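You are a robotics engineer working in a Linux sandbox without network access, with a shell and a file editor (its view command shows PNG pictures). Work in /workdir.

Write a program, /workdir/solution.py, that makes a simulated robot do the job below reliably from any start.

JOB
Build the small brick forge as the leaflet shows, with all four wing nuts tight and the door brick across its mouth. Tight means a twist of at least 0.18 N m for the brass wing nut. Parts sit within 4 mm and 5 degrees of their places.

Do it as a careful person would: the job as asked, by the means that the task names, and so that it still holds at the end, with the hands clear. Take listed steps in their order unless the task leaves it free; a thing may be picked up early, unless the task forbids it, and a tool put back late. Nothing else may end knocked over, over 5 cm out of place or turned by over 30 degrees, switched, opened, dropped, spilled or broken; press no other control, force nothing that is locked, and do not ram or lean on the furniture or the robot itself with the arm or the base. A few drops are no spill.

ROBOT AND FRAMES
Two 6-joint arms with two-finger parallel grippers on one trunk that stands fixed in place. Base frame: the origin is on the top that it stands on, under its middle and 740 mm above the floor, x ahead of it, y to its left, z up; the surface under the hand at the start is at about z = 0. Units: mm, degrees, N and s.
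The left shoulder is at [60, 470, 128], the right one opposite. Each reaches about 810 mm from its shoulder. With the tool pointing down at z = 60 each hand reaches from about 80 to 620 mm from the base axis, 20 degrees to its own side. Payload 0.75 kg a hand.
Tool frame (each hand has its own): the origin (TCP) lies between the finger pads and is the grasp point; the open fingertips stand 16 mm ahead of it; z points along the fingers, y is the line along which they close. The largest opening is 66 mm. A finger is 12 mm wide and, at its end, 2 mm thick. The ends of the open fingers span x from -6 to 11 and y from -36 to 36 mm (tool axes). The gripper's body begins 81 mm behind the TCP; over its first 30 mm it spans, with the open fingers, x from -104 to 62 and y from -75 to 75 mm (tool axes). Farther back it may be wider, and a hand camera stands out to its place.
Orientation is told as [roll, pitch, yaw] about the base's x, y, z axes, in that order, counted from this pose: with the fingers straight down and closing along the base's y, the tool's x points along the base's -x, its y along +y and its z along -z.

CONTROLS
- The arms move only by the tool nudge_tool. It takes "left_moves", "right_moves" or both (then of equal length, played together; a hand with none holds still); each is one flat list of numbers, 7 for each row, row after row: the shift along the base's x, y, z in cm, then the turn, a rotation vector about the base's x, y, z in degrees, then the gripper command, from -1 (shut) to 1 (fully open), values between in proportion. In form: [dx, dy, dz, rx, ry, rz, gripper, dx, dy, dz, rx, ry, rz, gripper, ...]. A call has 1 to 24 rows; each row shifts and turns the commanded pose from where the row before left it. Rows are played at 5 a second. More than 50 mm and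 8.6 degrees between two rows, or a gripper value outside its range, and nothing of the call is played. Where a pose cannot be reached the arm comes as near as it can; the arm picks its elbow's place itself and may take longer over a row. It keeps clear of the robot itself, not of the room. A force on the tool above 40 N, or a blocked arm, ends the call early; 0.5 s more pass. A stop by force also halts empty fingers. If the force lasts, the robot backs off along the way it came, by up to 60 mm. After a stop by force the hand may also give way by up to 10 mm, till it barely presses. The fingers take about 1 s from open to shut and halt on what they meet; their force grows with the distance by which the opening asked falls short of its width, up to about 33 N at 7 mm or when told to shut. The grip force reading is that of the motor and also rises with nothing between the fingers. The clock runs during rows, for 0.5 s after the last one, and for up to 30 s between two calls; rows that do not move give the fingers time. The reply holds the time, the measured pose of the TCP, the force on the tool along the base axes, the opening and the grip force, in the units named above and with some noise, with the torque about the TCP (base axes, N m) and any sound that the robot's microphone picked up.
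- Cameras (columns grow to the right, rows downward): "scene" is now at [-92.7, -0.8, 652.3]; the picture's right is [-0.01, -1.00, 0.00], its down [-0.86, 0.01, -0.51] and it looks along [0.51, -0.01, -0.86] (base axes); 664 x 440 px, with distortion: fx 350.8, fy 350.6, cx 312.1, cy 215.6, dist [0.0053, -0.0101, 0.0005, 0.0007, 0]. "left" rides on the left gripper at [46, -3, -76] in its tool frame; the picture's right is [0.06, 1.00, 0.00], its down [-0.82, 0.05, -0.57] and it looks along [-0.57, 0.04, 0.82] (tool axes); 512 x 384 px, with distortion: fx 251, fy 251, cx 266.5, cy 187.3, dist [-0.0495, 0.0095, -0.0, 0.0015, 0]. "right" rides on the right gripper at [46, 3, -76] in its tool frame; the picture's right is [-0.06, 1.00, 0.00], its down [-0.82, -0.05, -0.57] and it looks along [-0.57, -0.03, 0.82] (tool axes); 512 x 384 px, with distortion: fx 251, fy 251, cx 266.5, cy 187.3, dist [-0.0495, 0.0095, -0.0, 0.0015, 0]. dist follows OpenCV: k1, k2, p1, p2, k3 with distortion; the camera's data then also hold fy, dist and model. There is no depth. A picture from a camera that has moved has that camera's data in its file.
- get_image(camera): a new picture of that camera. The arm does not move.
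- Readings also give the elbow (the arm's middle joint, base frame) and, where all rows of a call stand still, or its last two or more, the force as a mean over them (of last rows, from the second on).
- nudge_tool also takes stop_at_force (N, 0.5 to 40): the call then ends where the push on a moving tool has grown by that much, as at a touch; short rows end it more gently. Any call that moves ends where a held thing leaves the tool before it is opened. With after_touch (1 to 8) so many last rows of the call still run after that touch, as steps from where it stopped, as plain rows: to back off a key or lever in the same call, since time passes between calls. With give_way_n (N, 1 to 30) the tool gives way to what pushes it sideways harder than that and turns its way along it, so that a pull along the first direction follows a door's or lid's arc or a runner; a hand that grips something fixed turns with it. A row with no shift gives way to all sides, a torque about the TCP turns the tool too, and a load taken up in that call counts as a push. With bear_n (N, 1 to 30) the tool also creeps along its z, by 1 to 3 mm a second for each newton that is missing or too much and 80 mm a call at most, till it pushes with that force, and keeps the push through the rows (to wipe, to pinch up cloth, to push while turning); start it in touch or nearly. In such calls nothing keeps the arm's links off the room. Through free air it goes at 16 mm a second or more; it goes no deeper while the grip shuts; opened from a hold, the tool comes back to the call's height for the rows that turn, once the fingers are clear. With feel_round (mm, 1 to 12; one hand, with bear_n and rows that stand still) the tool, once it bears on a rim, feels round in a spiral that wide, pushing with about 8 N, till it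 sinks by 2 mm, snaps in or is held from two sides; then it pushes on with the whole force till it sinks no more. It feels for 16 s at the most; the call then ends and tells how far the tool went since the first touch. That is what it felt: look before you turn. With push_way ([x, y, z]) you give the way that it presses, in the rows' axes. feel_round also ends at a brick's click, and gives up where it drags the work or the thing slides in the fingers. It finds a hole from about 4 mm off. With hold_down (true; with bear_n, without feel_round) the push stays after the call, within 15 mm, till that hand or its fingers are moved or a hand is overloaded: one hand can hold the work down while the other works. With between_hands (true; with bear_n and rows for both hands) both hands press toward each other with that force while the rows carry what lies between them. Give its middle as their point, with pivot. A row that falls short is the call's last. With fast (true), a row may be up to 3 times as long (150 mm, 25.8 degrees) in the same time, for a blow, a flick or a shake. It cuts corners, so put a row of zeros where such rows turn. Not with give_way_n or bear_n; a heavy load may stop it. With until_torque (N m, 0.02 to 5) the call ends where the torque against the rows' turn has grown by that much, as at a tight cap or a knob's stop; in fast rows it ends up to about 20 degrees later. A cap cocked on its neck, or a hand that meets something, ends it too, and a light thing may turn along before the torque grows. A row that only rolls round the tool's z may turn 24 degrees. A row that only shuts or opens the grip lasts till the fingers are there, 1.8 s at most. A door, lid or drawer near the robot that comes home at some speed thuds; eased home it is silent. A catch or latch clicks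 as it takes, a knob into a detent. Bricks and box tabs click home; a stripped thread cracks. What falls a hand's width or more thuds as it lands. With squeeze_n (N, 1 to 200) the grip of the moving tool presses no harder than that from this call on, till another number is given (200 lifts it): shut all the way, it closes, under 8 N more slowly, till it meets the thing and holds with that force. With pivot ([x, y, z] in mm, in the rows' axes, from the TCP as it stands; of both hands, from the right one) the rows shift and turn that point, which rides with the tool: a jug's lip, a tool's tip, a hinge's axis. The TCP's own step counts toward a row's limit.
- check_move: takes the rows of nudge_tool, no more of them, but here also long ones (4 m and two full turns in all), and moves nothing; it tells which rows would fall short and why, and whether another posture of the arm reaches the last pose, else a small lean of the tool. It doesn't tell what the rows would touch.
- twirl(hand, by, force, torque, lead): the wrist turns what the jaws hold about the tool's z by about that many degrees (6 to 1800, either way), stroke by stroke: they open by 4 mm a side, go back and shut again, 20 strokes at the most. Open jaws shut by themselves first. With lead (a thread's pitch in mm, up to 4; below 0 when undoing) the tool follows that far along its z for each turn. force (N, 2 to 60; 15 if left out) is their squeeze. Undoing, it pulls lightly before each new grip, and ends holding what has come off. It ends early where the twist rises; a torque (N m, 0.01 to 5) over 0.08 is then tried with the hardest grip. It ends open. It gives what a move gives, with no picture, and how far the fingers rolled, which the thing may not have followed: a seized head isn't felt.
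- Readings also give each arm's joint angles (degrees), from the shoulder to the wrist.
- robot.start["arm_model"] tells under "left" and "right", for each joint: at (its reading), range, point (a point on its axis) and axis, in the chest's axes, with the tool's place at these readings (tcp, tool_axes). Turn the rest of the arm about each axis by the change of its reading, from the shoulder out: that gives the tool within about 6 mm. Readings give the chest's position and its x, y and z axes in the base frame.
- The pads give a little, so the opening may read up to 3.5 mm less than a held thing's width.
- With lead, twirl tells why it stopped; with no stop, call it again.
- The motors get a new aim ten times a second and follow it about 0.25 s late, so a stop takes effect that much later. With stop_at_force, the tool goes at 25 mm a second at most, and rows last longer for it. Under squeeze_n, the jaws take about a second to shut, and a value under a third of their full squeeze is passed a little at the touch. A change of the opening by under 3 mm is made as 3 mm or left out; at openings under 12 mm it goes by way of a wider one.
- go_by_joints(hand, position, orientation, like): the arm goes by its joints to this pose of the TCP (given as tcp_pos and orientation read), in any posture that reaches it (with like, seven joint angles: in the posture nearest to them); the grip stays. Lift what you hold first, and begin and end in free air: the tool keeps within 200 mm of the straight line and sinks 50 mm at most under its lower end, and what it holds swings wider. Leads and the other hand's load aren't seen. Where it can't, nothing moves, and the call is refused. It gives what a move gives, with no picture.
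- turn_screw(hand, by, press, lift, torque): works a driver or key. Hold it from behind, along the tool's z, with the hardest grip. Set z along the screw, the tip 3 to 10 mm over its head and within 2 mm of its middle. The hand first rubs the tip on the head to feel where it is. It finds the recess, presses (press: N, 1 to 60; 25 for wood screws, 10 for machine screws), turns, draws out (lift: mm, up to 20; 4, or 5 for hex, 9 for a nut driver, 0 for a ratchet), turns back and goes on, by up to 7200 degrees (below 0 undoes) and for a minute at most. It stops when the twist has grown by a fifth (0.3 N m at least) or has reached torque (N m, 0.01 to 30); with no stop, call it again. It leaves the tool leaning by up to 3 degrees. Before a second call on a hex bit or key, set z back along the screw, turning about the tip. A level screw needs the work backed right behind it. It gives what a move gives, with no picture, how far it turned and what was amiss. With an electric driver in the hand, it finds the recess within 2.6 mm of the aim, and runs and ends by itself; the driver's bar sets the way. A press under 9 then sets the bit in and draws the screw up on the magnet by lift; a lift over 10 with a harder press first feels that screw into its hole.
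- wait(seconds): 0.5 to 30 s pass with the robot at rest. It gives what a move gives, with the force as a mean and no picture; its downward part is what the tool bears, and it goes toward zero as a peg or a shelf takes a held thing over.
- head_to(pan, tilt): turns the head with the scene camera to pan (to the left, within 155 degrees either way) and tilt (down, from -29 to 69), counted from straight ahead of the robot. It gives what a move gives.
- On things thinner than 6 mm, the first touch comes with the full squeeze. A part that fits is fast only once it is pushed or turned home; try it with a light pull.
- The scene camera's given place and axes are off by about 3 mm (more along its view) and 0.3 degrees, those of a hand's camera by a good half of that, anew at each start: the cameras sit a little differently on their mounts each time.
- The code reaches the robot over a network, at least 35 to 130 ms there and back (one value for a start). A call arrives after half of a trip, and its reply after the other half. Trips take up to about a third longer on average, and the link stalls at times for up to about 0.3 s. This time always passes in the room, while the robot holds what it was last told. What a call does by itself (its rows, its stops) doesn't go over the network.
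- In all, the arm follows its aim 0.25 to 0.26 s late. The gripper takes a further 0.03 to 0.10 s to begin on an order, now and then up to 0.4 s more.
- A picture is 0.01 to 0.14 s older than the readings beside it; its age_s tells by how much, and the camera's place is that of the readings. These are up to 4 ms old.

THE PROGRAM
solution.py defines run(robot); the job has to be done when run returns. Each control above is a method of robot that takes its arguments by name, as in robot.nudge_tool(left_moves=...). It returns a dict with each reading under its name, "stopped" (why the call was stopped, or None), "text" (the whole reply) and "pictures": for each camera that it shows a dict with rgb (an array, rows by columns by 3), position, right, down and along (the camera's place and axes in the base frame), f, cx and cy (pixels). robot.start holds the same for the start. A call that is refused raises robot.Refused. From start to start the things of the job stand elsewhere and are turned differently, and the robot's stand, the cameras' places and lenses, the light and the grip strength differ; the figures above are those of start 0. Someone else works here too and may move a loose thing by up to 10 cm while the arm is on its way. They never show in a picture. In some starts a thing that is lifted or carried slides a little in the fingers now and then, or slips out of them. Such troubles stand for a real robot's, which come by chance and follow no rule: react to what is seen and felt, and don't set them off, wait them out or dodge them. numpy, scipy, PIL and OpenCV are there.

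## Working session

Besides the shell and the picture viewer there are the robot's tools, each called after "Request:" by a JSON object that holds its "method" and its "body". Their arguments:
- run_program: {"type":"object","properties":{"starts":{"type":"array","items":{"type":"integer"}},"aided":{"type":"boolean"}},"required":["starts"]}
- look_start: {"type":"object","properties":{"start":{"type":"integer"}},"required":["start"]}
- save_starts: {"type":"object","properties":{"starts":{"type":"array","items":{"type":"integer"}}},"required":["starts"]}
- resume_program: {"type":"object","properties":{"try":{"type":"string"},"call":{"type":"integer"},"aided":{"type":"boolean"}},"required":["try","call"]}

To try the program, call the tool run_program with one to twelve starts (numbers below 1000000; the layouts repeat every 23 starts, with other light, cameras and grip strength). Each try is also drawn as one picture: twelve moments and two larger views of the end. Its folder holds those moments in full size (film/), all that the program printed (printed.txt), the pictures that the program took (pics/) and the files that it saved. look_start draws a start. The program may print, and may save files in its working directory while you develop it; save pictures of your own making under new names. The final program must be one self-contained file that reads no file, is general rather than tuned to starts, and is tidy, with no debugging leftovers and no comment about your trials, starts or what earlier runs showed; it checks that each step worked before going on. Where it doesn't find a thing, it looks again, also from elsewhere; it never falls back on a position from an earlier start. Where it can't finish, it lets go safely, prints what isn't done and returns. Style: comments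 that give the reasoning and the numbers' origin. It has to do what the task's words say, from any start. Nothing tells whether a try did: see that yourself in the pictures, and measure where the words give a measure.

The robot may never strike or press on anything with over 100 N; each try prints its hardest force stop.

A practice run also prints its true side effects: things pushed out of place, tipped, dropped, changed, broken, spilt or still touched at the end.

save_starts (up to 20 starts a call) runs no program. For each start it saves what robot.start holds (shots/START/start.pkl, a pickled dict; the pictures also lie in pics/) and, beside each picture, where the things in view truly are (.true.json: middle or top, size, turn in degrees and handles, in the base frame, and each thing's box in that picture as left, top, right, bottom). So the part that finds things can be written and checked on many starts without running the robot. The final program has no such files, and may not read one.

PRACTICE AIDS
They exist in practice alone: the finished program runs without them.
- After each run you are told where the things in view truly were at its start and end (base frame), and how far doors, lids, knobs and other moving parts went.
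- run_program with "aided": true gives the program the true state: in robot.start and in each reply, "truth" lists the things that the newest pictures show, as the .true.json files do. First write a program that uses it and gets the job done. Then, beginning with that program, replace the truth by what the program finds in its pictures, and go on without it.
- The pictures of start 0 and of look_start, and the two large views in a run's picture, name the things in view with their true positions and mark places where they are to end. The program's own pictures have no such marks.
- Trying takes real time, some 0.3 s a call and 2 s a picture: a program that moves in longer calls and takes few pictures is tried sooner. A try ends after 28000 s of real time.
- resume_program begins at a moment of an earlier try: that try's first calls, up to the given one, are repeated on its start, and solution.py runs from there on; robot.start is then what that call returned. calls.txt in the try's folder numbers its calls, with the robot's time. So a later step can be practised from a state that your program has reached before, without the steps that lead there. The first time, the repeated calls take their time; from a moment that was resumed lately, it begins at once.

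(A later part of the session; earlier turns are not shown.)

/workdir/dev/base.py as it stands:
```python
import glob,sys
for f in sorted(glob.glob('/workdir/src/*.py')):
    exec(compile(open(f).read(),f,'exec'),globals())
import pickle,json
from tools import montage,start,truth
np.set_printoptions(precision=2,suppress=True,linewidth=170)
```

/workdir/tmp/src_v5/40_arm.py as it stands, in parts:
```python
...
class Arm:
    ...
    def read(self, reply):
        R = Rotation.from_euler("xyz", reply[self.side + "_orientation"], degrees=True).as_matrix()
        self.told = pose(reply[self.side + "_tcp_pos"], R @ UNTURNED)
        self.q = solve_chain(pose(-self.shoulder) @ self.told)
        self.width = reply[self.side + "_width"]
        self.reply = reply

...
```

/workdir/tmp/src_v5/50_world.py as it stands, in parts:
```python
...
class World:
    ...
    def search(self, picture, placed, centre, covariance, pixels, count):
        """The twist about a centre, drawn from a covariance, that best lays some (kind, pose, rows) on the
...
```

```bash
cd /workdir; cat src/80_steps.py; cat dev/mk.sh; ls dev; cat dev/harness.py 2>/dev/null
```

```text
# ---------------------------------------------------------------------------
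# The job, step by step.
# ---------------------------------------------------------------------------


class Job(Hands):
    def __init__(self, robot):
        super().__init__(robot)
        self.parts = {}  # the part that was built in at each step
        self.done = set()

    def build(self):
        self.survey()
        if not self.world.known(BASE):
            self.seek(BASE)
        self.calibrate()
        if self.missing():  # the strip behind the base is hidden from the head
            self.look_for(self.world.base.T[:3, 3] + 150 * X, self.missing())
        for number in range(len(STEPS)):
            self.step(number)

    def step(self, number):
        """Works at a step, by whatever the state of its part calls for, till it is done."""
        kind, place = STEPS[number]
        trouble, last, patience = None, "it is not in its place", 24
        while patience > 0:
            patience -= 1
            self.attempt = None
            try:
                if trouble:
                    trouble = None
                    self.recover()
                part = self.parts.get(number)
                if part and part.built_in:
                    if kind is NUT:
                        self.screw_down(part)
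                    self.done.add(number)
                    return
                self.advance(number, kind, place)
            except (Trouble, self.robot.Refused) as error:
                trouble = last = error
                self.plan.mishaps += [self.attempt] if self.attempt else []
                patience -= 12 * isinstance(error, Missing)  # the whole table is searched twice at the most
        raise Trouble(f"gave up on the {kind.name}: {last}")

    def advance(self, number, kind, place):
        """Finds the part for a step, or brings it one pick and place nearer."""
        world = self.world
        held = [arm.load for arm in world.arms if arm.load]
        if not held:
            self.glance()
            if self.rescue(number):
                return
        if not self.loose(kind):
            self.seek(kind)
        goal = forge_goal(kind, world.base.T @ place)
        if kind is BURNER:  # it goes where the hole has come to lie
            goal.T[:2, 3] = world.known(SOCKET)[0].T[:2, 3]
        for thing in held or sorted(self.loose(kind), key=lambda t: (self.plan.is_awkward(t), norm(t.T[:2, 3] - goal.T[:2, 3]))):
            if thing.sketchy:
                self.inspect(thing)
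                return
            if not held and self.free_up(thing):
                return
            way = self.plan.route(thing, goal)
            if way:
                if self.carry(thing, way):
                    self.parts[number] = thing
                    thing.built_in = True
                return
        raise Trouble(f"no way to bring the {kind.name} to its place")

    def to_come(self, first, last=None):
        """The shapes and poses of the parts of these steps, as they will stand in the forge."""
        return [(kind.shape, self.world.base.T @ place) for kind, place in STEPS[first:last]]

    def rescue(self, number):
        """Takes away a part that the growing forge would wall in. Returns whether there was anything to do."""
        world, plan = self.world, self.plan
        due = {kind: step for step, (kind, _) in enumerate(STEPS)}
        for thing in world.known():
            # A hand spans 112 mm from its axis, so only what lies that near the base can be walled in.
            if (thing.built_in or due.get(thing.kind, 0) <= number or number >= due[STRAP]
                    or clearance(thing.shape, thing.T, BASE.shape, world.base.T, 110) >= 110):
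                continue
            if thing.sketchy:
                self.inspect(thing)
                return True
            gone = [t for t in world.known() if not t.built_in and due.get(t.kind, len(STEPS)) < due[thing.kind]]
            later = plan.obstacles(thing, *gone) + self.to_come(number, min(due[thing.kind], due[STRAP] + 1))
            if plan.effort(thing.kind, thing.T, later) > 3.5 and (self.free_up(thing) or self.put_aside(thing)):
                return True
        return False

    def put_aside(self, thing, *others):
        """Takes a part away from the forge and from some others. Returns whether there was a way to."""
        if thing.sketchy:
            self.inspect(thing)
            return True
        way = self.plan.aside(thing, [(BERTH, flat(*t.T[:2, 3], 0, 0)) for t in (self.world.base, *others)])
        if way:
            self.carry(thing, way)
        return bool(way)

    def free_up(self, thing):
        """For a part that can hardly be taken, puts aside a neighbour that is in the way, or else pushes
        the part itself. Returns whether it did."""
        if not self.plan.is_awkward(thing):
            return False
        others = [t for t in self.world.known() if t is not thing and not t.built_in and t.kind not in (BASE, LEAFLET, HOLDER)]
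        others = sorted(others, key=lambda t: norm(t.T[:2, 3] - thing.T[:2, 3]))[:4]
        for some in [*itertools.combinations(others, 1), *itertools.combinations(others, 2)]:
            if not self.plan.is_awkward(thing, *some) and self.put_aside(some[0], thing):
                return True
        push = thing.kind is not BURNER and self.plan.shove(thing)  # the burner would topple
        if push:
            self.shove(thing, push)
        return bool(push)

    def carry(self, thing, way):
        """One pick and place. Returns whether the part is now in the forge."""
        _, pick, end, place = way
        base = self.world.base
        local = inv(base.T) @ end.T
        if thing is not pick.arm.load:
            self.pick(thing, pick)
        thing.failures += end.final or thing.failures % 3 == 2
        self.place(end._replace(T=base.T @ local) if end.final else end, place)
        if end.final and thing.kind is not NUT:
            self.check_place(pick.arm, thing, local)
        return end.final

    def check_place(self, arm, thing, local):
        """Looks whether a part that was let go sits in its place. It is first tried there, and only then sought around it."""
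        world, free = self.world, thing.kind in (SHORT, SOCKET, DOOR)
        near, wide = spread((1.5, 1.5, 0.4), (0.3, 0.3, 1.5)) * (1 if free else 0.25), spread((6, 6, 6), (4, 4, 6))
        for attempt in range(2):
            world.set(thing, world.base.T @ local, near, world.base)
            picture = self.look(arm) if attempt == 0 else self.view_by_either(thing.T[:3, 3], 90) or self.look(arm)
            support = picture.supports.get(thing, 0)
            if support < 0.55:
                world.set(thing, world.base.T @ local, wide, world.base)
                if world.fit(picture, [thing]).get(thing, 0) < max(0.55, support + 0.2):
                    continue
            far, angle = gap(thing.local, local)
            if far < (2.6 if thing.kind is DOOR else 3.2) and (angle < 4 or thing.kind is BURNER):
                return
            if attempt:
                raise Trouble(f"the {thing.kind.name} sits {far:.1f} mm and {angle:.1f} degrees off")
        if support < 0.3:
            world.lose(thing)
            self.vanished = True
            raise Trouble(f"the {thing.kind.name} does not show in its place")
        world.set(thing, world.base.T @ local, near, world.base)

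    def recover(self):
        """Frees the hands after something went wrong, and finds out what they still hold."""
        world = self.world
        for arm in world.arms:
            arm.call("wait", seconds=0.5)
            arm.bend_elbow()
            thing = arm.load
            if thing and arm.is_empty():
                world.set_down(thing, flat(*thing.T[:2, 3], 0, yaw_of(thing.T)) @ thing.kind.upright, 20, 20)
                thing.sketchy, arm.load = True, None
            if not arm.load and arm.width < 24:
                arm.set_opening(30)
            self.lift_clear(arm, 0)
            if self.vanished:  # it may now stand anywhere near, up to the burner's height
                self.rise(arm, max(0.0, 165 - move(arm.T, TIPS)[2]))
        if world.base.doubts:
            self.survey()

    def finish(self):
        """Puts down what a hand still holds, takes the hands away and tells how things stand."""
        for arm in self.world.arms:
            try:
                if arm.load:
                    way = self.plan.relay(arm.load, [self.plan.as_held(arm)], [], self.plan.obstacles(arm.load))
                    if way:
                        self.place(*way[2:])
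                self.lift_clear(arm, 0)
                self.park(arm)
            except (Trouble, self.robot.Refused) as trouble:
                print(f"The {arm.side} hand could not be cleared: {trouble}.")
        left = [STEPS[number][0].name for number in range(len(STEPS)) if number not in self.done]
        print("Not done: " + ", ".join(left) + "." if left else "The forge is built and its wing nuts are tight.")


def run(robot):
    job = Job(robot)
    try:
        job.build()
    except (Trouble, robot.Refused) as trouble:
        print(f"Stopped: {trouble}.")
    job.finish()
#!/bin/bash
# mk.sh [LAST] [experiment]  -> development build;  mk.sh final -> clean build
cd /workdir
python3 - "$@" <<'P'
import glob,sys
src='\n\n'.join(open(f).read().rstrip('\n')+'\n' for f in sorted(glob.glob('src/*.py')))
if sys.argv[1:2]!=['final']:
    src+=f"\nLAST={sys.argv[1] if len(sys.argv)>1 else 99}\nEXPERIMENT={('/workdir/dev/'+sys.argv[2] if len(sys.argv)>2 else None)!r}\n"+open('dev/harness.py').read()
open('solution.py','w').write(src);compile(src,'s','exec')
P
CAP
FAULTS
ba.py
ba2.py
ba3.py
ba4.py
ba5.py
base.py
cal.py
cal2.py
cal3.py
cal4.py
cal5.py
ck.py
col.py
e1.py
e2.py
ed.py
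fin.py
fin2.py
fin3.py
harness.py
hold.py
kin.py
lf.py
lf2.py
lf3.py
mk.sh
mv.py
n.py
ns.py
ov.py
rel.py
t_b2.py
t_b3.py
t_burner.py
t_d2.py
t_dbg.py
t_detect.py
t_door.py
t_ik.py
t_ik2.py
t_n1.py
t_n2.py
t_n3.py
t_plan.py
t_probe.py
t_probe2.py
t_probe3.py
t_probe4.py
t_probe5.py
t_sag.py
t_sc.py
t_why.py
tb.py
tools.py
tr.py
viz.py
x1.py
x2.py
x3.py
x4.py
x5.py
xlib.py

# ======================= development harness =======================
import pickle, os, time, traceback, glob
CAP = int(open('/workdir/dev/CAP').read())
np.set_printoptions(precision=2, suppress=True, linewidth=200)
exec(open('/workdir/dev/viz.py').read())
class Dev:
    own = 0; calls = 0; t = 0; depth = 0; job = None; frozen = None
def say(*a):
    with open('notes.txt', 'a') as f: print(f'[{Dev.calls} {Dev.t:.0f}s]' + '  ' * Dev.depth, *a, file=f)
class Spy:
    def __init__(s, robot): s.robot = robot; s.start = robot.start; s.Refused = robot.Refused
    def __getattr__(s, name):
        def f(**k):
            Dev.own += 1
            if Dev.own > CAP: raise SystemExit
            r = getattr(s.robot, name)(**k); Dev.calls += 1; Dev.t = r.get('time_s', Dev.t); Dev.last = r
            extra = [l for l in r['text'].split('\n') if not l.startswith(('left_', 'right_', 'chest', 'head pan', 'time_s', 'taken')) and 'allow a turn' not in l and l.strip()]
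            if extra or r['stopped']: say('  !!', name, r['stopped'], str(extra)[:400])
            if name == 'get_image':
                with open('pics.pkl', 'ab') as g: pickle.dump((Dev.calls, k['camera'], {a: b for a, b in r['pictures'][k['camera']].items() if a != 'rgb'}, r.get('truth'), snapshot(Dev.job) if os.path.exists('/workdir/dev/SNAP') else None), g)
            return r
        return f
def brief(a):
    if isinstance(a, Arm): return a.side
    if isinstance(a, Node): return f'{a.kind.name}@{a.T[:3,3].round(1)}/{yaw_of(a.T):.0f}' if a.local is not None else a.kind.name
    if isinstance(a, Kind): return a.name
    if isinstance(a, Stop): return f'Stop({a.arm.side} {brief(a.tool)} o{a.opening:.0f} d{a.drop})'
    if isinstance(a, Goal): return f'Goal({brief(a.T)} {a.final})'
    if isinstance(a, np.ndarray) and a.shape == (4, 4): return f'<{a[:3,3].round(1)} y{yaw_of(a):.0f} t{tilt_of(a):.0f}>'
    if isinstance(a, Picture) or callable(a): return '.'
    if isinstance(a, (list, tuple)): return '[' + ','.join(brief(x) for x in a[:6]) + ']'
    return str(a)[:70]
def trace(cls, name):
    f = getattr(cls, name)
    def g(self, *a, **k):
        say(name, *[brief(x) for x in a]); Dev.depth += 1
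        try: return f(self, *a, **k)
        except Trouble as e:
            if not hasattr(e, 'told'): e.told = 1; say('TROUBLE', e)
            raise
        finally: Dev.depth -= 1
    setattr(cls, name, g)
for c in Job.__mro__[:-1]:
  for n, f in list(vars(c).items()):
    if callable(f) and n not in ('__init__', 'look', 'missing', 'make_way', 'park', 'check_load', 'rise', 'build', 'travel', 'loose', 'seen', 'review', 'check_forge', 'fork_angles', 'view_by_either', 'advance', 'glance', 'lift_clear', 'blends_in', 'free_up', 'rescue', 'to_come'): trace(c, n)
for n in ('advance', 'check_load', 'check_forge', 'travel'):
    def quiet(f):
        def g(self, *a, **k):
            try: return f(self, *a, **k)
            except Trouble as e:
                if not hasattr(e, 'told'): e.told = 1; say('TROUBLE', e)
                raise
        return g
    setattr(Job, n, quiet(getattr(Job, n)))
def wrap(cls, name):
    def deco(h):
        f = getattr(cls, name); setattr(cls, name, lambda self, *a, **k: h(f, self, *a, **k))
    return deco
def shot(w, p, tag=''):
    os.makedirs('ov', exist_ok=True); cv2.imwrite(f'ov/{Dev.calls:04d}{tag}.jpg', overlay(w, p)[:, :, ::-1], [1, 88])
@wrap(World, 'look')
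def _(f, w, cam):
    before = {t: t.local.copy() for t in w.known()}; arm = w.eyes[cam].parent; t0 = time.process_time()
    T0 = arm.T; p = f(w, cam)
    txt = ' '.join(f'{t.kind.name[:6]}{"*" if t.parent in w.arms else ""}:{s:.2f}' + (f'({gap(before[t], t.local)[0]:.1f},{gap(before[t], t.local)[1]:.1f})' if max(gap(before[t], t.local)) > 0.5 else '') for t, s in p.supports.items())
    say('look', cam, f'corr {twist_between(T0, arm.T)[:3].round(1)} {gap(T0, arm.T)[1]:.1f}' if cam != 'scene' else '', txt, f'cpu {time.process_time() - t0:.1f}')
    shot(w, p); return p
@wrap(World, 'detect')
def _(f, w, p, kinds, *a, **k):
    t0 = time.process_time(); r = f(w, p, kinds, *a, **k)
    if r: say('found', [(brief(t), round(float(t.merit), 2)) for t in r], f'cpu {time.process_time() - t0:.1f}'); shot(w, p, 'd')
    return r
@wrap(Arm, 'settle')
def _(f, arm, goal, slack, point=(0, 0, 0), **k):
    c = Dev.calls; m0 = arm.miss(goal, point); r = f(arm, goal, slack, point, **k)
    say('settle', (m0 / [1, 1, 1, DEG, DEG, DEG]).round(1), '->', (arm.miss(goal, point) / [1, 1, 1, DEG, DEG, DEG]).round(2), Dev.calls - c, 'calls'); return r
@wrap(Arm, 'follow')
def _(f, arm, path, pace=40, free=True):
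    q0 = arm.q.copy(); f(arm, path, pace, free)
    with open('moves.pkl', 'ab') as g: pickle.dump(dict(call=Dev.calls, side=arm.side, q0=q0, path=path, aim=arm.aim, q=arm.q, free=free, pace=pace, load=arm.load and arm.load.kind.name, com=arm.load and arm.load.local[:3, 3], F=arm.reply[arm.side + '_contact_force']), g)
    if pace != 40: say('follow', len(path), pace, '' if free else 'contact', 'lag', twist_between(arm.T, arm.tool_at(path[-1]))[:3].round(1), 'at', arm.T[:3, 3].round(1), 'q3', round(arm.q[2]), 'F', arm.reply[arm.side + '_contact_force'], 'w', arm.width)
@wrap(Arm, 'set_opening')
def _(f, arm, *a, **k):
    f(arm, *a, **k); say('opening', a, arm.width, arm.reply[arm.side + '_grasp_force'])
@wrap(Arm, 'roll')
def _(f, arm, *a, **k):
    q0 = arm.q[5]; b = inv(Dev.job.world.base.T); t0 = move(b @ arm.T, TIPS); w0 = arm.width; r = f(arm, *a, **k)
    say('roll', round(q0), '->', round(arm.q[5], 1), 'STOP' if r else '', 'tips', t0.round(1), move(b @ arm.T, TIPS).round(1), 'lean', round(180 - tilt_of(arm.T), 1), 'q3', round(arm.q[2]), 'tw', round(arm.twist, 2), 'w', w0, arm.width); return r
@wrap(Hands, 'height_of')
def _(f, job, arm, nut):
    r = f(job, arm, nut); say('height', round(r, 2), brief(nut), [(t['centre'], t['yaw']) for t in Dev.last.get('truth', []) if 'nut' in t['name'] and t['centre'][2] > 100 or 'base' in t['name']]); return r
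@wrap(World, 'follow_forge')
def _(f, w, p, c):
    was = w.base.local; f(w, p, c)
    if w.base.local is not was: say('FORGE MOVED', np.round(gap(was, w.base.local), 1), [round(p.supports[t], 2) for t in w.forge() if t in p.supports])
@wrap(Planner, 'route')
def _(f, pl, *a):
    t0 = time.process_time(); r = f(pl, *a); say('route', brief(r), f'cpu {time.process_time() - t0:.1f}'); return r
@wrap(Job, 'step')
def _(f, job, number):
    checkpoint(job, number)
    if number >= LAST: raise SystemExit
    return f(job, number)
def snapshot(job):
    w = job.world; ix = lambda n: None if n is None else w.nodes.index(n)
    nodes = [{k: (('#', ix(v)) if isinstance(v, (Node, Arm)) else list(v) if k == 'grip' and v else v) for k, v in vars(n).items() if k not in ('robot', 'kind', 'shape', 'reply')} for n in w.nodes]
    return pickle.dumps(dict(nodes=nodes, P=w.P, rack=w.rack, last_view=w.last_view, parts={k: ix(v) for k, v in job.parts.items()}, finished=job.done, calls=Dev.calls))
def restore(job, blob):
    d = pickle.loads(blob); w = job.world
    for n, s in zip(w.nodes, d['nodes']):
        for k, v in s.items(): setattr(n, k, w.nodes[v[1]] if isinstance(v, tuple) and len(v) == 2 and v[0] == '#' else Grip(*v) if k == 'grip' and v else v)
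    w.P, w.rack, w.last_view = d['P'], d['rack'], d['last_view']
    job.parts = {k: w.nodes[v] for k, v in d.get('parts', d.get('done')).items()}; job.done = d.get('finished', set(job.parts)); Dev.calls = d['calls']
def checkpoint(job, number):
    r = job.robot.wait(seconds=0.5)
    os.makedirs('/workdir/tmp/ck', exist_ok=True)
    key = '_'.join(str(v) for v in [r['time_s']] + [round(x) for x in r['left_tcp_pos'] + r['right_tcp_pos']])
    pickle.dump((number, snapshot(job), r['time_s'], r['left_tcp_pos'] + r['right_tcp_pos']), open(f'/workdir/tmp/ck/{os.path.basename(os.getcwd())}_{Dev.calls}.pkl', 'wb'))
    say('CHECKPOINT step', number, 'call', Dev.calls)
def resume(robot):
    s = robot.start; best = None
    for f in glob.glob('/workdir/tmp/ck/*.pkl'):
        number, blob, t, pos = pickle.load(open(f, 'rb'))
        d = abs(t - s['time_s']) + np.abs(np.array(pos) - (s['left_tcp_pos'] + s['right_tcp_pos'])).max()
        if best is None or d < best[0]: best = d, number, blob, f
    first = pickle.load(open('/workdir/shots/0/start.pkl', 'rb')); robot.start = dict(s, pictures=first['pictures'])
    job = Job(robot); restore(job, best[2]); say('resumed', best[0], best[3])
    for a in job.world.arms:
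        a.read(s)
        if hasattr(a, 'bias'): a.forget_aim(); del a.bias
    return job, best[1]
real_run = globals().get('run')
def run(robot):
    robot = Spy(robot); t0 = time.process_time()
    try:
        if robot.start['time_s'] > 1:
            job, number = resume(robot); Dev.job = job
            if EXPERIMENT: exec(open(EXPERIMENT).read(), globals()); experiment(job)
            else:
                for n in range(number, len(STEPS)): job.step(n)
                if hasattr(job, 'finish'): job.finish()
        elif EXPERIMENT:
            Dev.job = job = Job(robot); exec(open(EXPERIMENT).read(), globals()); experiment(job)
        elif real_run:
            init = Job.__init__
            def hook(s, *a): init(s, *a); Dev.job = s
            Job.__init__ = hook; real_run(robot)
        else:
            Dev.job = job = Job(robot); job.build()
    except SystemExit: pass
    except BaseException:
        say(traceback.format_exc()); print(traceback.format_exc()[-700:])
    w = Dev.job.world
    say('END', [(brief(t), t.built_in) for t in w.known()]); print('calls', Dev.calls, 'time', Dev.t, 'cpu', round(time.process_time() - t0), 'done', len(Dev.job.done), 'troubles', open('notes.txt').read().count('TROUBLE'), 'MB', __import__('resource').getrusage(0).ru_maxrss // 1024)
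# fault injection: dev/FAULTS holds a dict {start number: {step: 'drop' | 'base'}}
Dev.step = None
Dev.faults = eval(open('/workdir/dev/FAULTS').read()).get(int(os.getcwd().split('start')[-1]), {})
@wrap(Job, 'step')
def _(f, job, number):
    Dev.step = number; return f(job, number)
@wrap(Job, 'travel')
def _(f, job, arm, T, *a):
    fault = Dev.faults.get(Dev.step)
    if arm.load and fault == 'drop':
        del Dev.faults[Dev.step]; rng = np.random.default_rng(Dev.calls)
        path = job.plan.path(arm, arm.reach(T), arm.width); far = norm(arm.tool_at(path[0])[:3, 3] - arm.T[:3, 3])
        arm.follow([arm.q + (path[0] - arm.q) * min(1, rng.uniform(0, 70) / max(far, 1))], 30)
        was = arm.opening; say('INJECT drop', brief(arm.load)); arm.set_opening(arm.width + 10); arm.set_opening(was)
        raise Trouble('injected drop')
    if arm.load and fault == 'base':
        del Dev.faults[Dev.step]; b = job.world.base; say('INJECT base')
        M = pose((45, -40, 0)) @ about(b.T, 9); b.local = M @ b.local; T = M @ T
    return f(job, arm, T, *a)
```

```bash
cd /workdir; ls runs | tail -14; for s in 124 129 135; do echo == $s; grep -nE "TROUBLE|INJECT|FORGE MOVED" runs/032_start$s/notes.txt | cut -c1-170; done; cat dev/n.py dev/tr.py dev/rel.py dev/ck.py
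```

```text
030_start45
031_start26
032_start115
032_start117
032_start122
032_start124
032_start125
032_start127
032_start129
032_start131
032_start132
032_start133
032_start135
032_start136
== 124
135:[104 202s]       TROUBLE the right arm was stopped: stopped in row 7 (right hand): the held thing left the tool; the commanded pose is now the measured one
217:[177 324s]       TROUBLE the right arm was stopped: stopped in row 7 (right hand): the held thing left the tool; the commanded pose is now the measured one
338:[268 473s]       TROUBLE the left arm was stopped: stopped in row 4 (left hand): the held thing left the tool; the commanded pose is now the measured one
363:[285 505s]       TROUBLE the left arm was stopped: stopped in row 8 (left hand): the held thing left the tool; the commanded pose is now the measured one
416:[322 567s]       TROUBLE the right arm was stopped: stopped in row 5 (right hand): the held thing left the tool; the commanded pose is now the measured one
481:[371 638s]       TROUBLE the roof brick does not go down
496:[383 658s]       TROUBLE the roof brick does not go down
1165:[1001 1748s]       TROUBLE the left arm was stopped: out of reach
== 129
221:[176 308s]       TROUBLE the left arm was stopped: out of reach
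321:[264 439s]       FORGE MOVED [2.  0.2] [0.71, 1.0, 0.93]
341:[292 472s]       TROUBLE the roof brick does not go down
356:[304 488s]       TROUBLE the roof brick does not go down
385:[325 532s]       FORGE MOVED [3.7 0.6] [1.0, 0.0, 1.0, 0.83]
393:[332 543s]       TROUBLE the roof brick does not go down
654:[573 963s]       TROUBLE the right arm was stopped: out of reach
669:[582 979s]       TROUBLE the right arm was stopped: out of reach
676:[586 996s]       TROUBLE the right arm was stopped: out of reach
691:[596 1014s]       TROUBLE the right arm was stopped: out of reach
704:[605 1039s]       TROUBLE the right arm was stopped: out of reach
717:[613 1055s]       TROUBLE the right arm was stopped: out of reach
800:[669 1161s]         TROUBLE the wing nut's thread does not take
1185:[1067 1878s]       TROUBLE the burner sits 5.2 mm and 2.8 degrees off
1233:[1109 1935s]       TROUBLE the burner sits 4.2 mm and 2.8 degrees off
1313:[1173 2071s]       TROUBLE the door brick does not show in the fingers
1323:[1179 2080s]         TROUBLE the door brick does not show in the fingers
== 135
332:[289 479s]       TROUBLE the roof brick does not go down
960:[878 1534s]         TROUBLE the burner brick is not where it was
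#!/usr/bin/env python3
"""n.py RUN FROM TO [level] [width]: trace between two calls. level 0: no follow/look/settle/opening; 1: all"""
import sys,re,glob
run=glob.glob('/workdir/runs/'+sys.argv[1]+'*') if not sys.argv[1][-1].isdigit() or '_' not in sys.argv[1] else ['/workdir/runs/'+sys.argv[1]]
a,b=int(sys.argv[2]),int(sys.argv[3]);lv=int(sys.argv[4]) if len(sys.argv)>4 else 1;W=int(sys.argv[5]) if len(sys.argv)>5 else 150
n=0
for l in open(run[0]+'/notes.txt'):
    m=re.match(r'\[(\d+) \d+s\]( *)(.*)',l)
    if not m or not a<=int(m[1])<=b: continue
    t=m[3]
    if re.match(r"!! \w+ None \['stops so far",t) or t.startswith(('carry','verify','height_of','view ')): continue
    if lv==0 and t.startswith(('follow','look','settle','opening')): continue
    t=re.sub(r' +',' ',t).replace('[ ','[').replace(' brick','').replace('; the commanded pose is now the measured one','')
    t=re.sub(r' cpu 0\.\d','',t)
    print(m[1],t[:W]);n+=1
    if n>110: print('...');break
#!/usr/bin/env python3
"""tr.py RUN name FROM TO : truth of things in the forge's frame"""
import sys,pickle,numpy as np
run,name,a,b=sys.argv[1],sys.argv[2],int(sys.argv[3]),int(sys.argv[4])
f=open(f'/workdir/runs/{run}/pics.pkl','rb');base=None;last=None
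while True:
    try: c,cam,_,truth,_=pickle.load(f)
    except EOFError: break
    for t in truth or []:
        if 'base' in t['name']: base=t
    if a<=c<=b:
        y=np.radians(base['yaw']+90);R=np.array([[np.cos(y),-np.sin(y)],[np.sin(y),np.cos(y)]]);o=np.array(base['centre'][:2])+R[:,0]*22
        out=[(tuple(np.round(np.r_[(np.array(t['centre'][:2])-o)@R,t['centre'][2]],1).tolist()),round(t['yaw']-base['yaw'],1),t.get('tilt')) for t in truth if name in t['name'] and (len(sys.argv)>5 or np.linalg.norm(np.array(t['centre'][:2])-o)<150)]
        if out!=last: print(c,cam,out)
        last=out
#!/usr/bin/env python3
"""offsets of free parts just before and after release"""
import sys,pickle,numpy as np,re,glob
for run in sys.argv[1:]:
    pics={};f=open(run+'/pics.pkl','rb');base=None
    while True:
        try: c,cam,_,truth,_=pickle.load(f)
        except EOFError: break
        for t in truth or []:
            if 'base' in t['name']: base=t
        pics[c]=(truth or [],base)
    out=[]
    for l in open(run+'/notes.txt'):
        if ' place Goal' in l: d=re.search(r' d(\d+)\)',l).group(1)
        m=re.match(r'\[(\d+) .*check_place \w+ (short|door|burner brick)',l)
        if not m: continue
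        c=int(m.group(1));name=m.group(2);goal=np.array([float(v) for v in re.search(r'<\[(.*?)\]',l).group(1).split()]);goal[2]+=37*(name=='door')
        def off(k):
            truth,base=pics[k]
            y=np.radians(base['yaw']+90);R=np.array([[np.cos(y),-np.sin(y)],[np.sin(y),np.cos(y)]]);o=np.array(base['centre'][:2])+R[:,0]*22
            c=[np.r_[(np.array(t['centre'][:2])-o)@R,t['centre'][2]]-goal for t in truth if t['name'].startswith(name)]
            c=[v for v in c if np.linalg.norm(v)<25]
            return ','.join('%.0f'%v for v in c[0]) if c else '?'
        out.append(f"{name[:2]} d{d} {off(max(k for k in pics if k<=c))}>{off(min(k for k in pics if k>c))}")
    print(run[5:],' | '.join(out))
"""load a checkpoint offline: job=load('030_start2_1190')"""
from base import *
import os,time
_h=open('/workdir/dev/harness.py').read()
exec(_h[_h.index('def brief'):_h.index('def trace')]);exec(_h[_h.index('def restore'):_h.index('def checkpoint')])
class Dev: calls=0
class R:
    Refused=KeyError
    def __init__(s,st): s.start=st
def load(name):
    job=Job(R(start(0)));restore(job,pickle.load(open(f'/workdir/tmp/ck/{name}.pkl','rb'))[1]);return job
```

```bash
cd /workdir; python3 dev/n.py 032_start129 275 345 1 190; python3 dev/tr.py 032_start129 roof 280 345
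```

```text
275 follow 1 6 contact lag [-0.5 -0.3 -7. ] at [318.3 -3.4 170.1] q3 53 F [-5.4, -12.9, 2.5] w 49.6
276 look right corr [0.1 0. -0.1] 0.0 roof b:0.80 burner:0.92 base:1.00 short :0.93 short :1.00 roof b*:0.94
277 follow 1 6 contact lag [-0.2 -1.7 1.5] at [318.4 -2. 173.5] q3 53 F [9.5, 16.7, 1.2] w 49.6
278 follow 1 10 lag [-0.2 -0.9 2.4] at [317.2 -3.7 172. ] q3 53 F [9.3, 15.3, 1.1] w 49.6
279 look right corr [0. 0. -0.] 0.0 roof b:0.67 burner:0.91 base:1.00 short :0.86 short :0.93 roof b*:0.95
281 settle [-0.2 -1.1 2.4 -0. -0.2 -0.1] -> [-0.1 0.25 -0.98 0.18 -0.15 -0.02] 2 calls
282 follow 1 6 contact lag [0.7 -0.4 -4.7] at [316.8 -3.6 168.1] q3 53 F [-0.4, -0.7, 1.6] w 49.6
283 look right corr [0.1 0. -0.1] 0.0 roof b:0.64 burner:0.97 base:1.00 short :1.00 short :1.00 roof b*:0.95
284 follow 1 6 contact lag [0.7 -0.2 -0.8] at [316. -3.8 173.8] q3 53 F [6.6, 11.3, -0.8] w 49.6
285 follow 1 10 lag [0.4 -0.4 -1.3] at [316.5 -4.4 175.6] q3 54 F [9.8, 17.8, 2.2] w 49.6
286 look right corr [-0.1 -0. 0.1] 0.0 roof b:0.77 burner:0.97 base:0.95 short :0.87 short :1.00 roof b*:0.94
289 settle [0.6 -0.5 -1.5 -0.6 -0. -0. ] -> [0.32 0.23 -0.33 -0.35 -0.01 0.07] 3 calls
290 follow 1 6 contact lag [0.1 -0.6 -3.2] at [316.9 -3.7 166.5] q3 54 F [-1.3, -3.8, -0.6] w 49.6
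291 follow 4 9 contact lag [0.4 -0.9 -23.3] at [316.7 -3.6 149.6] q3 61 F [-0.2, -2.1, 24.3] w 49.6
292 follow 1 9.0 contact lag [-0. 0.2 -26.2] at [316.8 -3.4 149.5] q3 61 F [-9.7, -17.7, 17.3] w 49.6
292 TROUBLE the roof does not go down
292 recover
295 follow 3 14 lag [0.8 0.7 1.4] at [316. -3.8 180.1] q3 55 F [-6.3, -11.8, -7.2] w 49.6
295 route [2.0,Stop(right <[316. -3.8 180.1] y-87 t170> o0 d0),Goal(<[316. 17.5 118. ] y-88 t0> True),Stop(right <[317.1 -4.4 124.3] y-87 t172> o59 d0)]
295 place Goal(<[316. 17.5 118. ] y-88 t0> True) Stop(right <[317.1 -4.4 124.3] y-87 t172> o59 d0)
296 follow 1 30 lag [-1.1 0.3 -1.6] at [318.2 -4.8 189.9] q3 49 F [-8.9, -15.4, -7.5] w 49.6
297 look right corr [-0.1 0.4 0. ] 0.0 roof b:0.93 burner:0.91 door b:0.90 base:0.50 short :0.80 short :0.20 roof b*:0.95(0.3,1.6)
297 thread_in right . 46.047063862396726
298 follow 2 10 lag [-0.5 -2. 2.2] at [317.3 -2.7 171.8] q3 56 F [9.3, 17.8, 1.6] w 49.6
299 look right corr [-0. 0. -0.1] 0.0 roof b:0.66 burner:0.94 base:1.00 short :0.87 short :1.00 roof b*:0.95
301 settle [-0.5 -2. 2.3 0.1 0.2 0.2] -> [0.29 -0.17 1.48 0.62 0.11 -0.05] 2 calls
302 follow 1 6 contact lag [0.5 0.7 -3.8] at [316.3 -4.3 167. ] q3 56 F [-2.6, -4.9, -2.4] w 49.6
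303 follow 4 9 contact lag [2.1 0. -5.1] at [314.8 -4.5 131. ] q3 64 F [0.0, 2.6, 2.3] w 49.6
304 follow 1 9.0 contact lag [0.2 -0. -7.3] at [314.6 -4.4 130.3] q3 65 F [0.5, 1.1, 1.7] w 49.6
304 TROUBLE the roof does not go down
304 recover
307 follow 4 14 lag [0.6 1.3 3.4] at [314. -5.8 174.4] q3 56 F [-4.0, -7.2, -6.1] w 49.6
307 route [2.338857772783599,Stop(right <[314. -5.8 174.4] y-88 t171> o0 d0),Goal(<[143.7 21.9 16. ] y-95 t0> False),Stop(right <[141.9 -0.2 22. ] y-95 t170> o59 d0)] cpu 4.1
307 place Goal(<[143.7 21.9 16. ] y-95 t0> False) Stop(right <[141.9 -0.2 22. ] y-95 t170> o59 d0)
308 follow 3 30 lag [0.7 0.5 -8.4] at [141.2 -0.7 56.4] q3 92 F [0.1, 2.1, 2.1] w 49.6
309 follow 3 9 lag [0.1 -0.6 -1.6] at [141.8 0.4 25.6] q3 94 F [0.9, 1.7, 3.5] w 49.6
310 follow 1 9.0 contact lag [0. -0.6 -3.2] at [141.6 -0. 24.2] q3 94 F [-0.6, -9.4, 4.1] w 49.6
311 opening (np.float64(59.0),) 59.6 0.1
312 follow 4 14 lag [-0.4 -0.7 -0.1] at [141.5 1.1 69.4] q3 90 F [-0.4, 0.1, -6.0] w 59.6
313 look scene roof b:0.95 base:0.73 burner:0.92 wall b:0.76 wall b:0.86 short :0.80 burner:1.00 strap:1.00 strap:1.00 door b:1.00 wall b:0.50 short :0.92 roof b:1.00
313 route [0.0,Stop(left <[145.3 42.2 24. ] y85 t180> o66 d0),Goal(<[315.9 17.3 117.9] y-88 t0> True),Stop(left <[315.1 37.3 125.9] y92 t180> o59 d0)]
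313 pick roof@[143.6 22.3 16. ]/-95 Stop(left <[145.3 42.2 24. ] y85 t180> o66 d0)
315 follow 3 42 lag [-1.1 -2. -3.4] at [231.1 -538. 273.4] q3 112 F [4.8, -2.4, 5.7] w 59.6
316 follow 3 42 lag [-1.2 -0.8 0.7] at [146.6 43. 73.3] q3 94 F [0.5, -1.5, 3.6] w 65.5
317 look left corr [0.2 0. 0.1] 0.1 base:0.28 burner:0.78 roof b:1.00(0.9,0.2)
318 follow 2 14 lag [0.4 0.7 0.6] at [144.1 41.2 53.4] q3 95 F [-0.9, -1.2, 2.9] w 65.5
318 settle [0.4 0.7 0.6 -0.1 0.2 -0.2] -> [0.37 0.65 0.57 -0.1 0.16 -0.16] 0 calls
319 follow 3 10 contact lag [-0.5 -0.2 -0.9] at [145. 42. 26.9] q3 97 F [-0.5, -1.8, 2.6] w 65.5
320 settle [-0.5 -0.2 -2.9 -0.2 0.1 0. ] -> [-0.06 -0.37 -0.68 0.2 0.02 0.15] 1 calls
321 opening (0,) 49.6 21.7
322 follow 3 14 lag [0.4 -1.2 3.3] at [143.8 43.4 50.5] q3 96 F [0.0, -1.3, -9.0] w 49.6
323 look left corr [-0. -0. 0.] 0.0 base:0.38 roof b*:1.00(0.8,0.4)
323 place Goal(<[316. 17.4 117.9] y-88 t0> True) Stop(left <[315.1 37.3 125.9] y92 t180> o59 d0)
324 follow 4 30 lag [-0.9 0.2 2.9] at [315.9 37.4 187.1] q3 55 F [10.1, -15.5, 3.2] w 49.6
325 look left corr [-0.4 -0. 0.5] 0.1 roof b:0.24 base:0.83 short :0.00 short :1.00 roof b*:0.98
325 FORGE MOVED [3.7 0.6] [1.0, 0.0, 1.0, 0.83]
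325 thread_in left . 46.05370379588942
326 follow 2 10 lag [0.1 -0.5 0.9] at [311.3 36.5 175.2] q3 59 F [9.1, -14.0, 2.0] w 49.6
327 look left corr [0. 0. -0.1] 0.0 roof b:0.58 base:1.00 roof b*:0.99
329 settle [0.2 -0.6 0.9 0.1 -0.1 0.1] -> [0.21 -0.29 0.4 0.15 0.02 0.09] 2 calls
330 follow 1 6 contact lag [0.1 0.1 -0.8] at [311.6 35.4 165.8] q3 59 F [-7.1, 11.3, -7.0] w 49.6
331 follow 4 9 contact lag [-0.2 -0.3 -16.9] at [311.8 35.9 144.9] q3 66 F [-2.0, 3.4, 19.4] w 49.6
332 follow 1 9.0 contact lag [0.1 -0.1 -19.7] at [311.8 35.8 144.7] q3 66 F [-5.5, 8.8, 14.4] w 49.6
332 TROUBLE the roof does not go down
332 recover
334 follow 4 14 lag [0.3 0. 0.9] at [311.6 35.7 183.7] q3 58 F [-4.1, 7.8, -6.7] w 49.6
335 route [1.570218276793639,Stop(left <[311.6 35.7 183.7] y93 t179> o0 d0),Goal(<[312.8 15.1 117.9] y93 t0> True),Stop(left <[313.9 -5.3 126. ] y-87 t180> o59 d0)]
335 place Goal(<[312.8 15.1 117.9] y93 t0> True) Stop(left <[313.9 -5.3 126. ] y-87 t180> o59 d0)
337 follow 1 30 lag [0.8 1. -3.8] at [313.1 -6.2 193.9] q3 26 F [-2.6, 5.4, -3.1] w 49.6
338 look left corr [0.1 -0.2 -0. ] 0.0 roof b:0.68 door b:0.84 short :0.90 base:0.72 roof b*:1.00(1.8,3.6)
338 thread_in left . 46.05239102024137
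339 follow 2 10 lag [-1. -0.4 3.3] at [314.8 -3.5 172.2] q3 47 F [10.5, -17.0, 3.7] w 49.6
340 look left corr [-0.1 0.1 -0.1] 0.0 roof b:0.72 short :1.00 door b:0.73 short :0.25 roof b*:1.00
283 right [((50.0, -0.5, 118.0), 0.0, 0), ((-51.0, 0.0, 162.0), 180.0, 1)]
286 right [((50.0, -0.5, 118.0), 0.0, 0), ((-51.1, -1.0, 170.0), 180.0, 1)]
297 right [((50.0, -0.5, 118.0), 0.0, 0), ((-49.1, -1.1, 183.0), 180.0, 2)]
299 right [((50.0, -0.5, 118.0), 0.0, 0), ((-50.0, 1.0, 166.0), 180.0, 0)]
313 scene [((50.1, -0.8, 118.0), 0.0, 0)]
325 left [((50.1, -0.8, 118.0), 0.0, 0), ((-46.9, 2.3, 179.0), 180.0, 1)]
327 left [((50.1, -0.8, 118.0), 0.0, 0), ((-51.0, 0.5, 167.0), 180.0, 1)]
338 left [((50.1, -0.8, 118.0), 0.0, 0), ((-51.1, -1.5, 188.0), 0.0, 4)]
340 left [((50.1, -0.8, 118.0), 0.0, 0), ((-50.0, 1.5, 164.0), 0.0, 0)]
```

```bash
cd /workdir; python3 dev/n.py 032_start124 358 398 1 190; python3 dev/tr.py 032_start124 roof 358 398
```

```text
358 settle [0.6 -1.1 -1.8 0. -0.2 0.4] -> [0.95 -0.85 0.58 -0.28 0.24 -0.12] 1 calls
359 opening (0,) 49.5 32.7
360 follow 3 14 lag [-0.3 0.8 -1.7] at [240.7 -302.9 55. ] q3 138 F [1.1, 1.3, -8.9] w 49.5
361 look right corr [-0. -0.1 -0.3] 0.0 base:0.80 wall b:0.88 burner:0.15 wall b:0.83 roof b*:1.00(0.5,0.5)
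361 place Goal(<[387. -87.8 118.1] y90 t0> True) Stop(right <[387. -67.7 126. ] y90 t180> o59 d0)
363 follow 8 30 lag [-0.7 -1.4 5.4] at [387.8 -67.1 183.7] q3 46 F [12.7, 17.0, 2.1] w 49.5
364 look right corr [0.9 0.3 0.7] 0.1 base:0.92 wall b:0.95 strap:1.00 strap:1.00 roof b*:0.99
364 thread_in right . 45.92811134734298
365 follow 1 10 lag [0.9 0.3 0.4] at [386. -68.7 174.8] q3 52 F [12.0, 14.4, 1.8] w 49.5
366 look right corr [0.1 -0.1 -0. ] 0.0 base:0.99 strap:0.92 wall b:0.97 strap:0.96 roof b*:0.98
368 settle [0.8 0.4 0.4 0.1 -0. 0.1] -> [0.2 -0.22 1.16 -0.13 0.16 -0.1 ] 2 calls
369 follow 1 6 contact lag [-0.1 0.1 -2.9] at [387.1 -67.8 167.1] q3 52 F [-3.7, -4.6, -0.9] w 49.5
370 follow 4 9 contact lag [-0.5 -0.9 -23.2] at [387.5 -67.3 150.4] q3 59 F [-2.2, -2.8, 24.4] w 49.5
371 follow 1 9.0 contact lag [0. 0.3 -26.2] at [387.8 -67.3 150.5] q3 58 F [-10.6, -14.8, 17.1] w 49.5
371 TROUBLE the roof does not go down
371 recover
374 follow 3 14 lag [-0.9 -0.5 -2.1] at [388.7 -66.7 184.6] q3 50 F [-8.9, -11.0, -6.0] w 49.5
374 route [0.0,Stop(right <[388.7 -66.7 184.6] y90 t178> o0 d0),Goal(<[387. -87.8 118.1] y-90 t0> True),Stop(right <[387. -107.3 125.3] y-90 t180> o59 d0)]
374 place Goal(<[387. -87.8 118.1] y-90 t0> True) Stop(right <[387. -107.3 125.3] y-90 t180> o59 d0)
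376 follow 1 30 lag [-0.7 -0.6 0.8] at [387.7 -106.6 188.4] q3 60 F [8.6, 10.8, 0.3] w 49.5
377 look right corr [-0.6 0. -0.1] 0.1 base:0.94 wall b:0.96 roof b*:1.00(0.7,1.4)
377 thread_in right . 45.92951131507074
378 follow 2 10 lag [0.7 0.5 1.1] at [386. -108. 173.9] q3 63 F [10.1, 12.1, 0.8] w 49.5
379 look right corr [-0.1 -0. -0. ] 0.0 base:0.95 wall b:1.00 roof b*:1.00
380 settle [0.8 0.7 1.2 0.2 -0.2 0. ] -> [0.44 -0.06 1.35 -0.05 0.05 -0.09] 1 calls
381 follow 1 6 contact lag [-0. -0.7 -0.4] at [386.8 -106. 164.4] q3 63 F [-7.9, -9.1, -4.7] w 49.5
382 follow 4 9 contact lag [-0.7 -0.8 -21.3] at [387.6 -106.2 148.4] q3 69 F [-1.9, -1.9, 24.8] w 49.5
383 follow 1 9.0 contact lag [0.1 0.3 -24. ] at [387.8 -106.3 148.1] q3 69 F [-13.9, -14.6, 18.9] w 49.5
383 TROUBLE the roof does not go down
383 recover
386 follow 3 14 lag [-0.5 -1.3 1.7] at [388.3 -104.9 178.1] q3 63 F [-1.4, -3.1, -6.8] w 49.5
386 route [3.4070679138794007,Stop(right <[388.3 -104.9 178.1] y-89 t179> o0 d0),Goal(<[175.6 94.4 16. ] y-169 t0> False),Stop(right <[156.6 90.9 23. ] y-169 t178> o59 d0)] cpu 3.9
386 place Goal(<[175.6 94.4 16. ] y-169 t0> False) Stop(right <[156.6 90.9 23. ] y-169 t178> o59 d0)
388 follow 7 30 lag [2. 1.2 -3.7] at [154.7 89.7 52.7] q3 39 F [-0.1, 4.8, 0.5] w 49.5
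389 follow 3 9 lag [-0.8 0.4 -0.9] at [157.4 90.5 25.9] q3 44 F [1.7, 6.4, 2.2] w 49.5
390 follow 1 9.0 contact lag [-0.2 -1. -3.8] at [157.5 90.8 25.8] q3 44 F [1.2, 4.2, 3.3] w 49.5
391 opening (np.float64(59.0),) 59.7 0.0
392 follow 4 14 lag [-0.2 -1.5 -2.8] at [157.6 92.3 73.4] q3 37 F [0.5, 3.4, -4.5] w 59.7
393 look scene burner:0.99 roof b:0.98 burner:0.87 door b:0.99 strap:0.60 short :1.00 strap:0.38 wall b:0.93 base:0.98 wall b:1.00 short :1.00 wall b:0.65 roof b:1.00
393 route [0.85,Stop(right <[193.2 98.1 23.7] y11 t163> o66 d0),Goal(<[387. -87.8 118.1] y-90 t0> True),Stop(right <[387. -70.1 125.7] y90 t163> o59 d0)]
393 pick roof@[175.9 94.8 16. ]/-169 Stop(right <[193.2 98.1 23.7] y11 t163> o66 d0)
395 follow 2 42 lag [-1.8 1.9 -0.8] at [195. 96.2 74.4] q3 44 F [0.1, 4.1, 2.7] w 65.9
396 look right corr [0.1 -0.1 0. ] 0.1 base:0.73 roof b:1.00
397 follow 2 14 lag [-1.1 -0.6 -3.9] at [194.6 98.4 57.6] q3 48 F [0.1, 2.1, 3.2] w 65.9
397 settle [-1.1 -0.6 -3.9 -0.1 -0.1 -0.1] -> [-1.13 -0.6 -3.92 -0.1 -0.12 -0.05] 0 calls
398 follow 3 10 contact lag [-0.6 -0.2 -2.9] at [194.1 98. 28.6] q3 51 F [-0.4, 0.9, 3.7] w 65.9
361 right []
364 right [((51.0, 1.0, 177.0), 180.0, 0)]
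366 right [((48.0, -1.0, 167.0), 180.0, 1)]
377 right [((50.0, 0.0, 181.0), 0.0, 1)]
379 right [((49.0, -1.0, 167.0), 0.0, 0)]
393 scene []
```

```bash
cd /workdir; cat > dev/slips.py <<'E'
#!/usr/bin/env python3
"""where slips happened: the step's last pick/place lines and where the part was next seen"""
import sys,re,glob,pickle,numpy as np
for run in sorted(sys.argv[1:]):
    try: L=open(run+'/notes.txt').read().split('\n')
    except: continue
    pick=place=None
    for i,l in enumerate(L):
        if re.search(r'\] +pick ',l): pick=l;place=None
        if re.search(r'\] +place ',l): place=l
        if 'TROUBLE' in l and ('left the tool' in l or 'left the fingers' in l):
            c=int(l[1:].split()[0]);pc=int(pick[1:].split()[0])
            nxt=[x for x in L[i:i+12] if 'inspect' in x or 'seek' in x][:1]
            f=lambda s:re.sub(r' +',' ',s.split(']',1)[1])
            row=re.search(r'row (\d+)',l)
            print(run[5:],c,'+%d'%(c-pc),'row',row and row[1],f(pick).split('Stop')[0][5:48],'|',f(place).split('Stop')[0][11:50] if place else '-','|',f(nxt[0])[8:50] if nxt else '')
E
python3 dev/slips.py runs/02[3-9]* runs/03*
```

```text
026_start1 591 +33 row 2  wing nut@[ 455.5 -387.1 0. ]/-5  | (<[ 389. -149.6 139. ] y30 t0> True)  | 
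028_start0 226 +13 row 7  short brick@[529.7 228.3 16. ]/-132  | (<[278. -30.2 86.1] y92 t0> True)  |  short brick@[510.8 189.8 16. ]/-148
028_start6 172 +13 row 5  wall brick@[170.5 103.2 16. ]/-168  | - |  wall brick@[170.7 102.4 16. ]/-168
028_start6 193 +11 row 5  wall brick@[169.8 95.9 16. ]/14  | - |  wall brick@[170.5 97.5 16. ]/14
032_start115 211 +13 row 6  short brick@[528.2 225.2 16. ]/-132  | (<[277.9 -32.6 86. ] y92 t0> True)  |  short brick@[518.3 206.4 16. ]/-139
032_start115 1036 +13 row 7  door brick@[121.5 -37.8 37.9]/93  | - |  door brick@[120.7 -38.9 0. ]/92
032_start124 104 +12 row 7  wall brick@[143.7 -11.5 16. ]/91  | (<[ 336.1 -146.9 54.1] y0 t0> True)  |  wall brick@[177.5 -19.8 16. ]/78
032_start124 177 +16 row 7  short brick@[ 503.4 -121. 16. ]/-166  | (<[394.1 -87.8 54. ] y90 t0> True)  |  short brick@[ 484.2 -112.5 16. ]/176
032_start124 268 +10 row 4  wall brick@[609.1 192.1 16. ]/7  | (<[191.7 79.1 16. ] y174 t0> False)  |  wall brick@[603.5 190.7 16. ]/3
032_start124 285 +10 row 8  wall brick@[603.2 190.3 16. ]/9  | (<[156.6 80.4 16. ] y-2 t0> False)  |  wall brick@[156.9 78.8 16. ]/-1
032_start124 322 +7 row 5  short brick@[ 78.7 -139.9 16. ]/-23  | - |  short brick@[ 79.7 -138.3 16. ]/-23
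032_start125 160 +7 row 5  wall brick@[236.4 451.4 16. ]/68  | - |  wall brick@[236.3 451.1 16. ]/68
032_start125 271 +11 row 6  roof brick@[ 247.8 -205.1 16. ]/87  | (<[399. 7.9 118. ] y90 t0> True)  |  roof brick@[ 246.1 -204.8 16. ]/87
```

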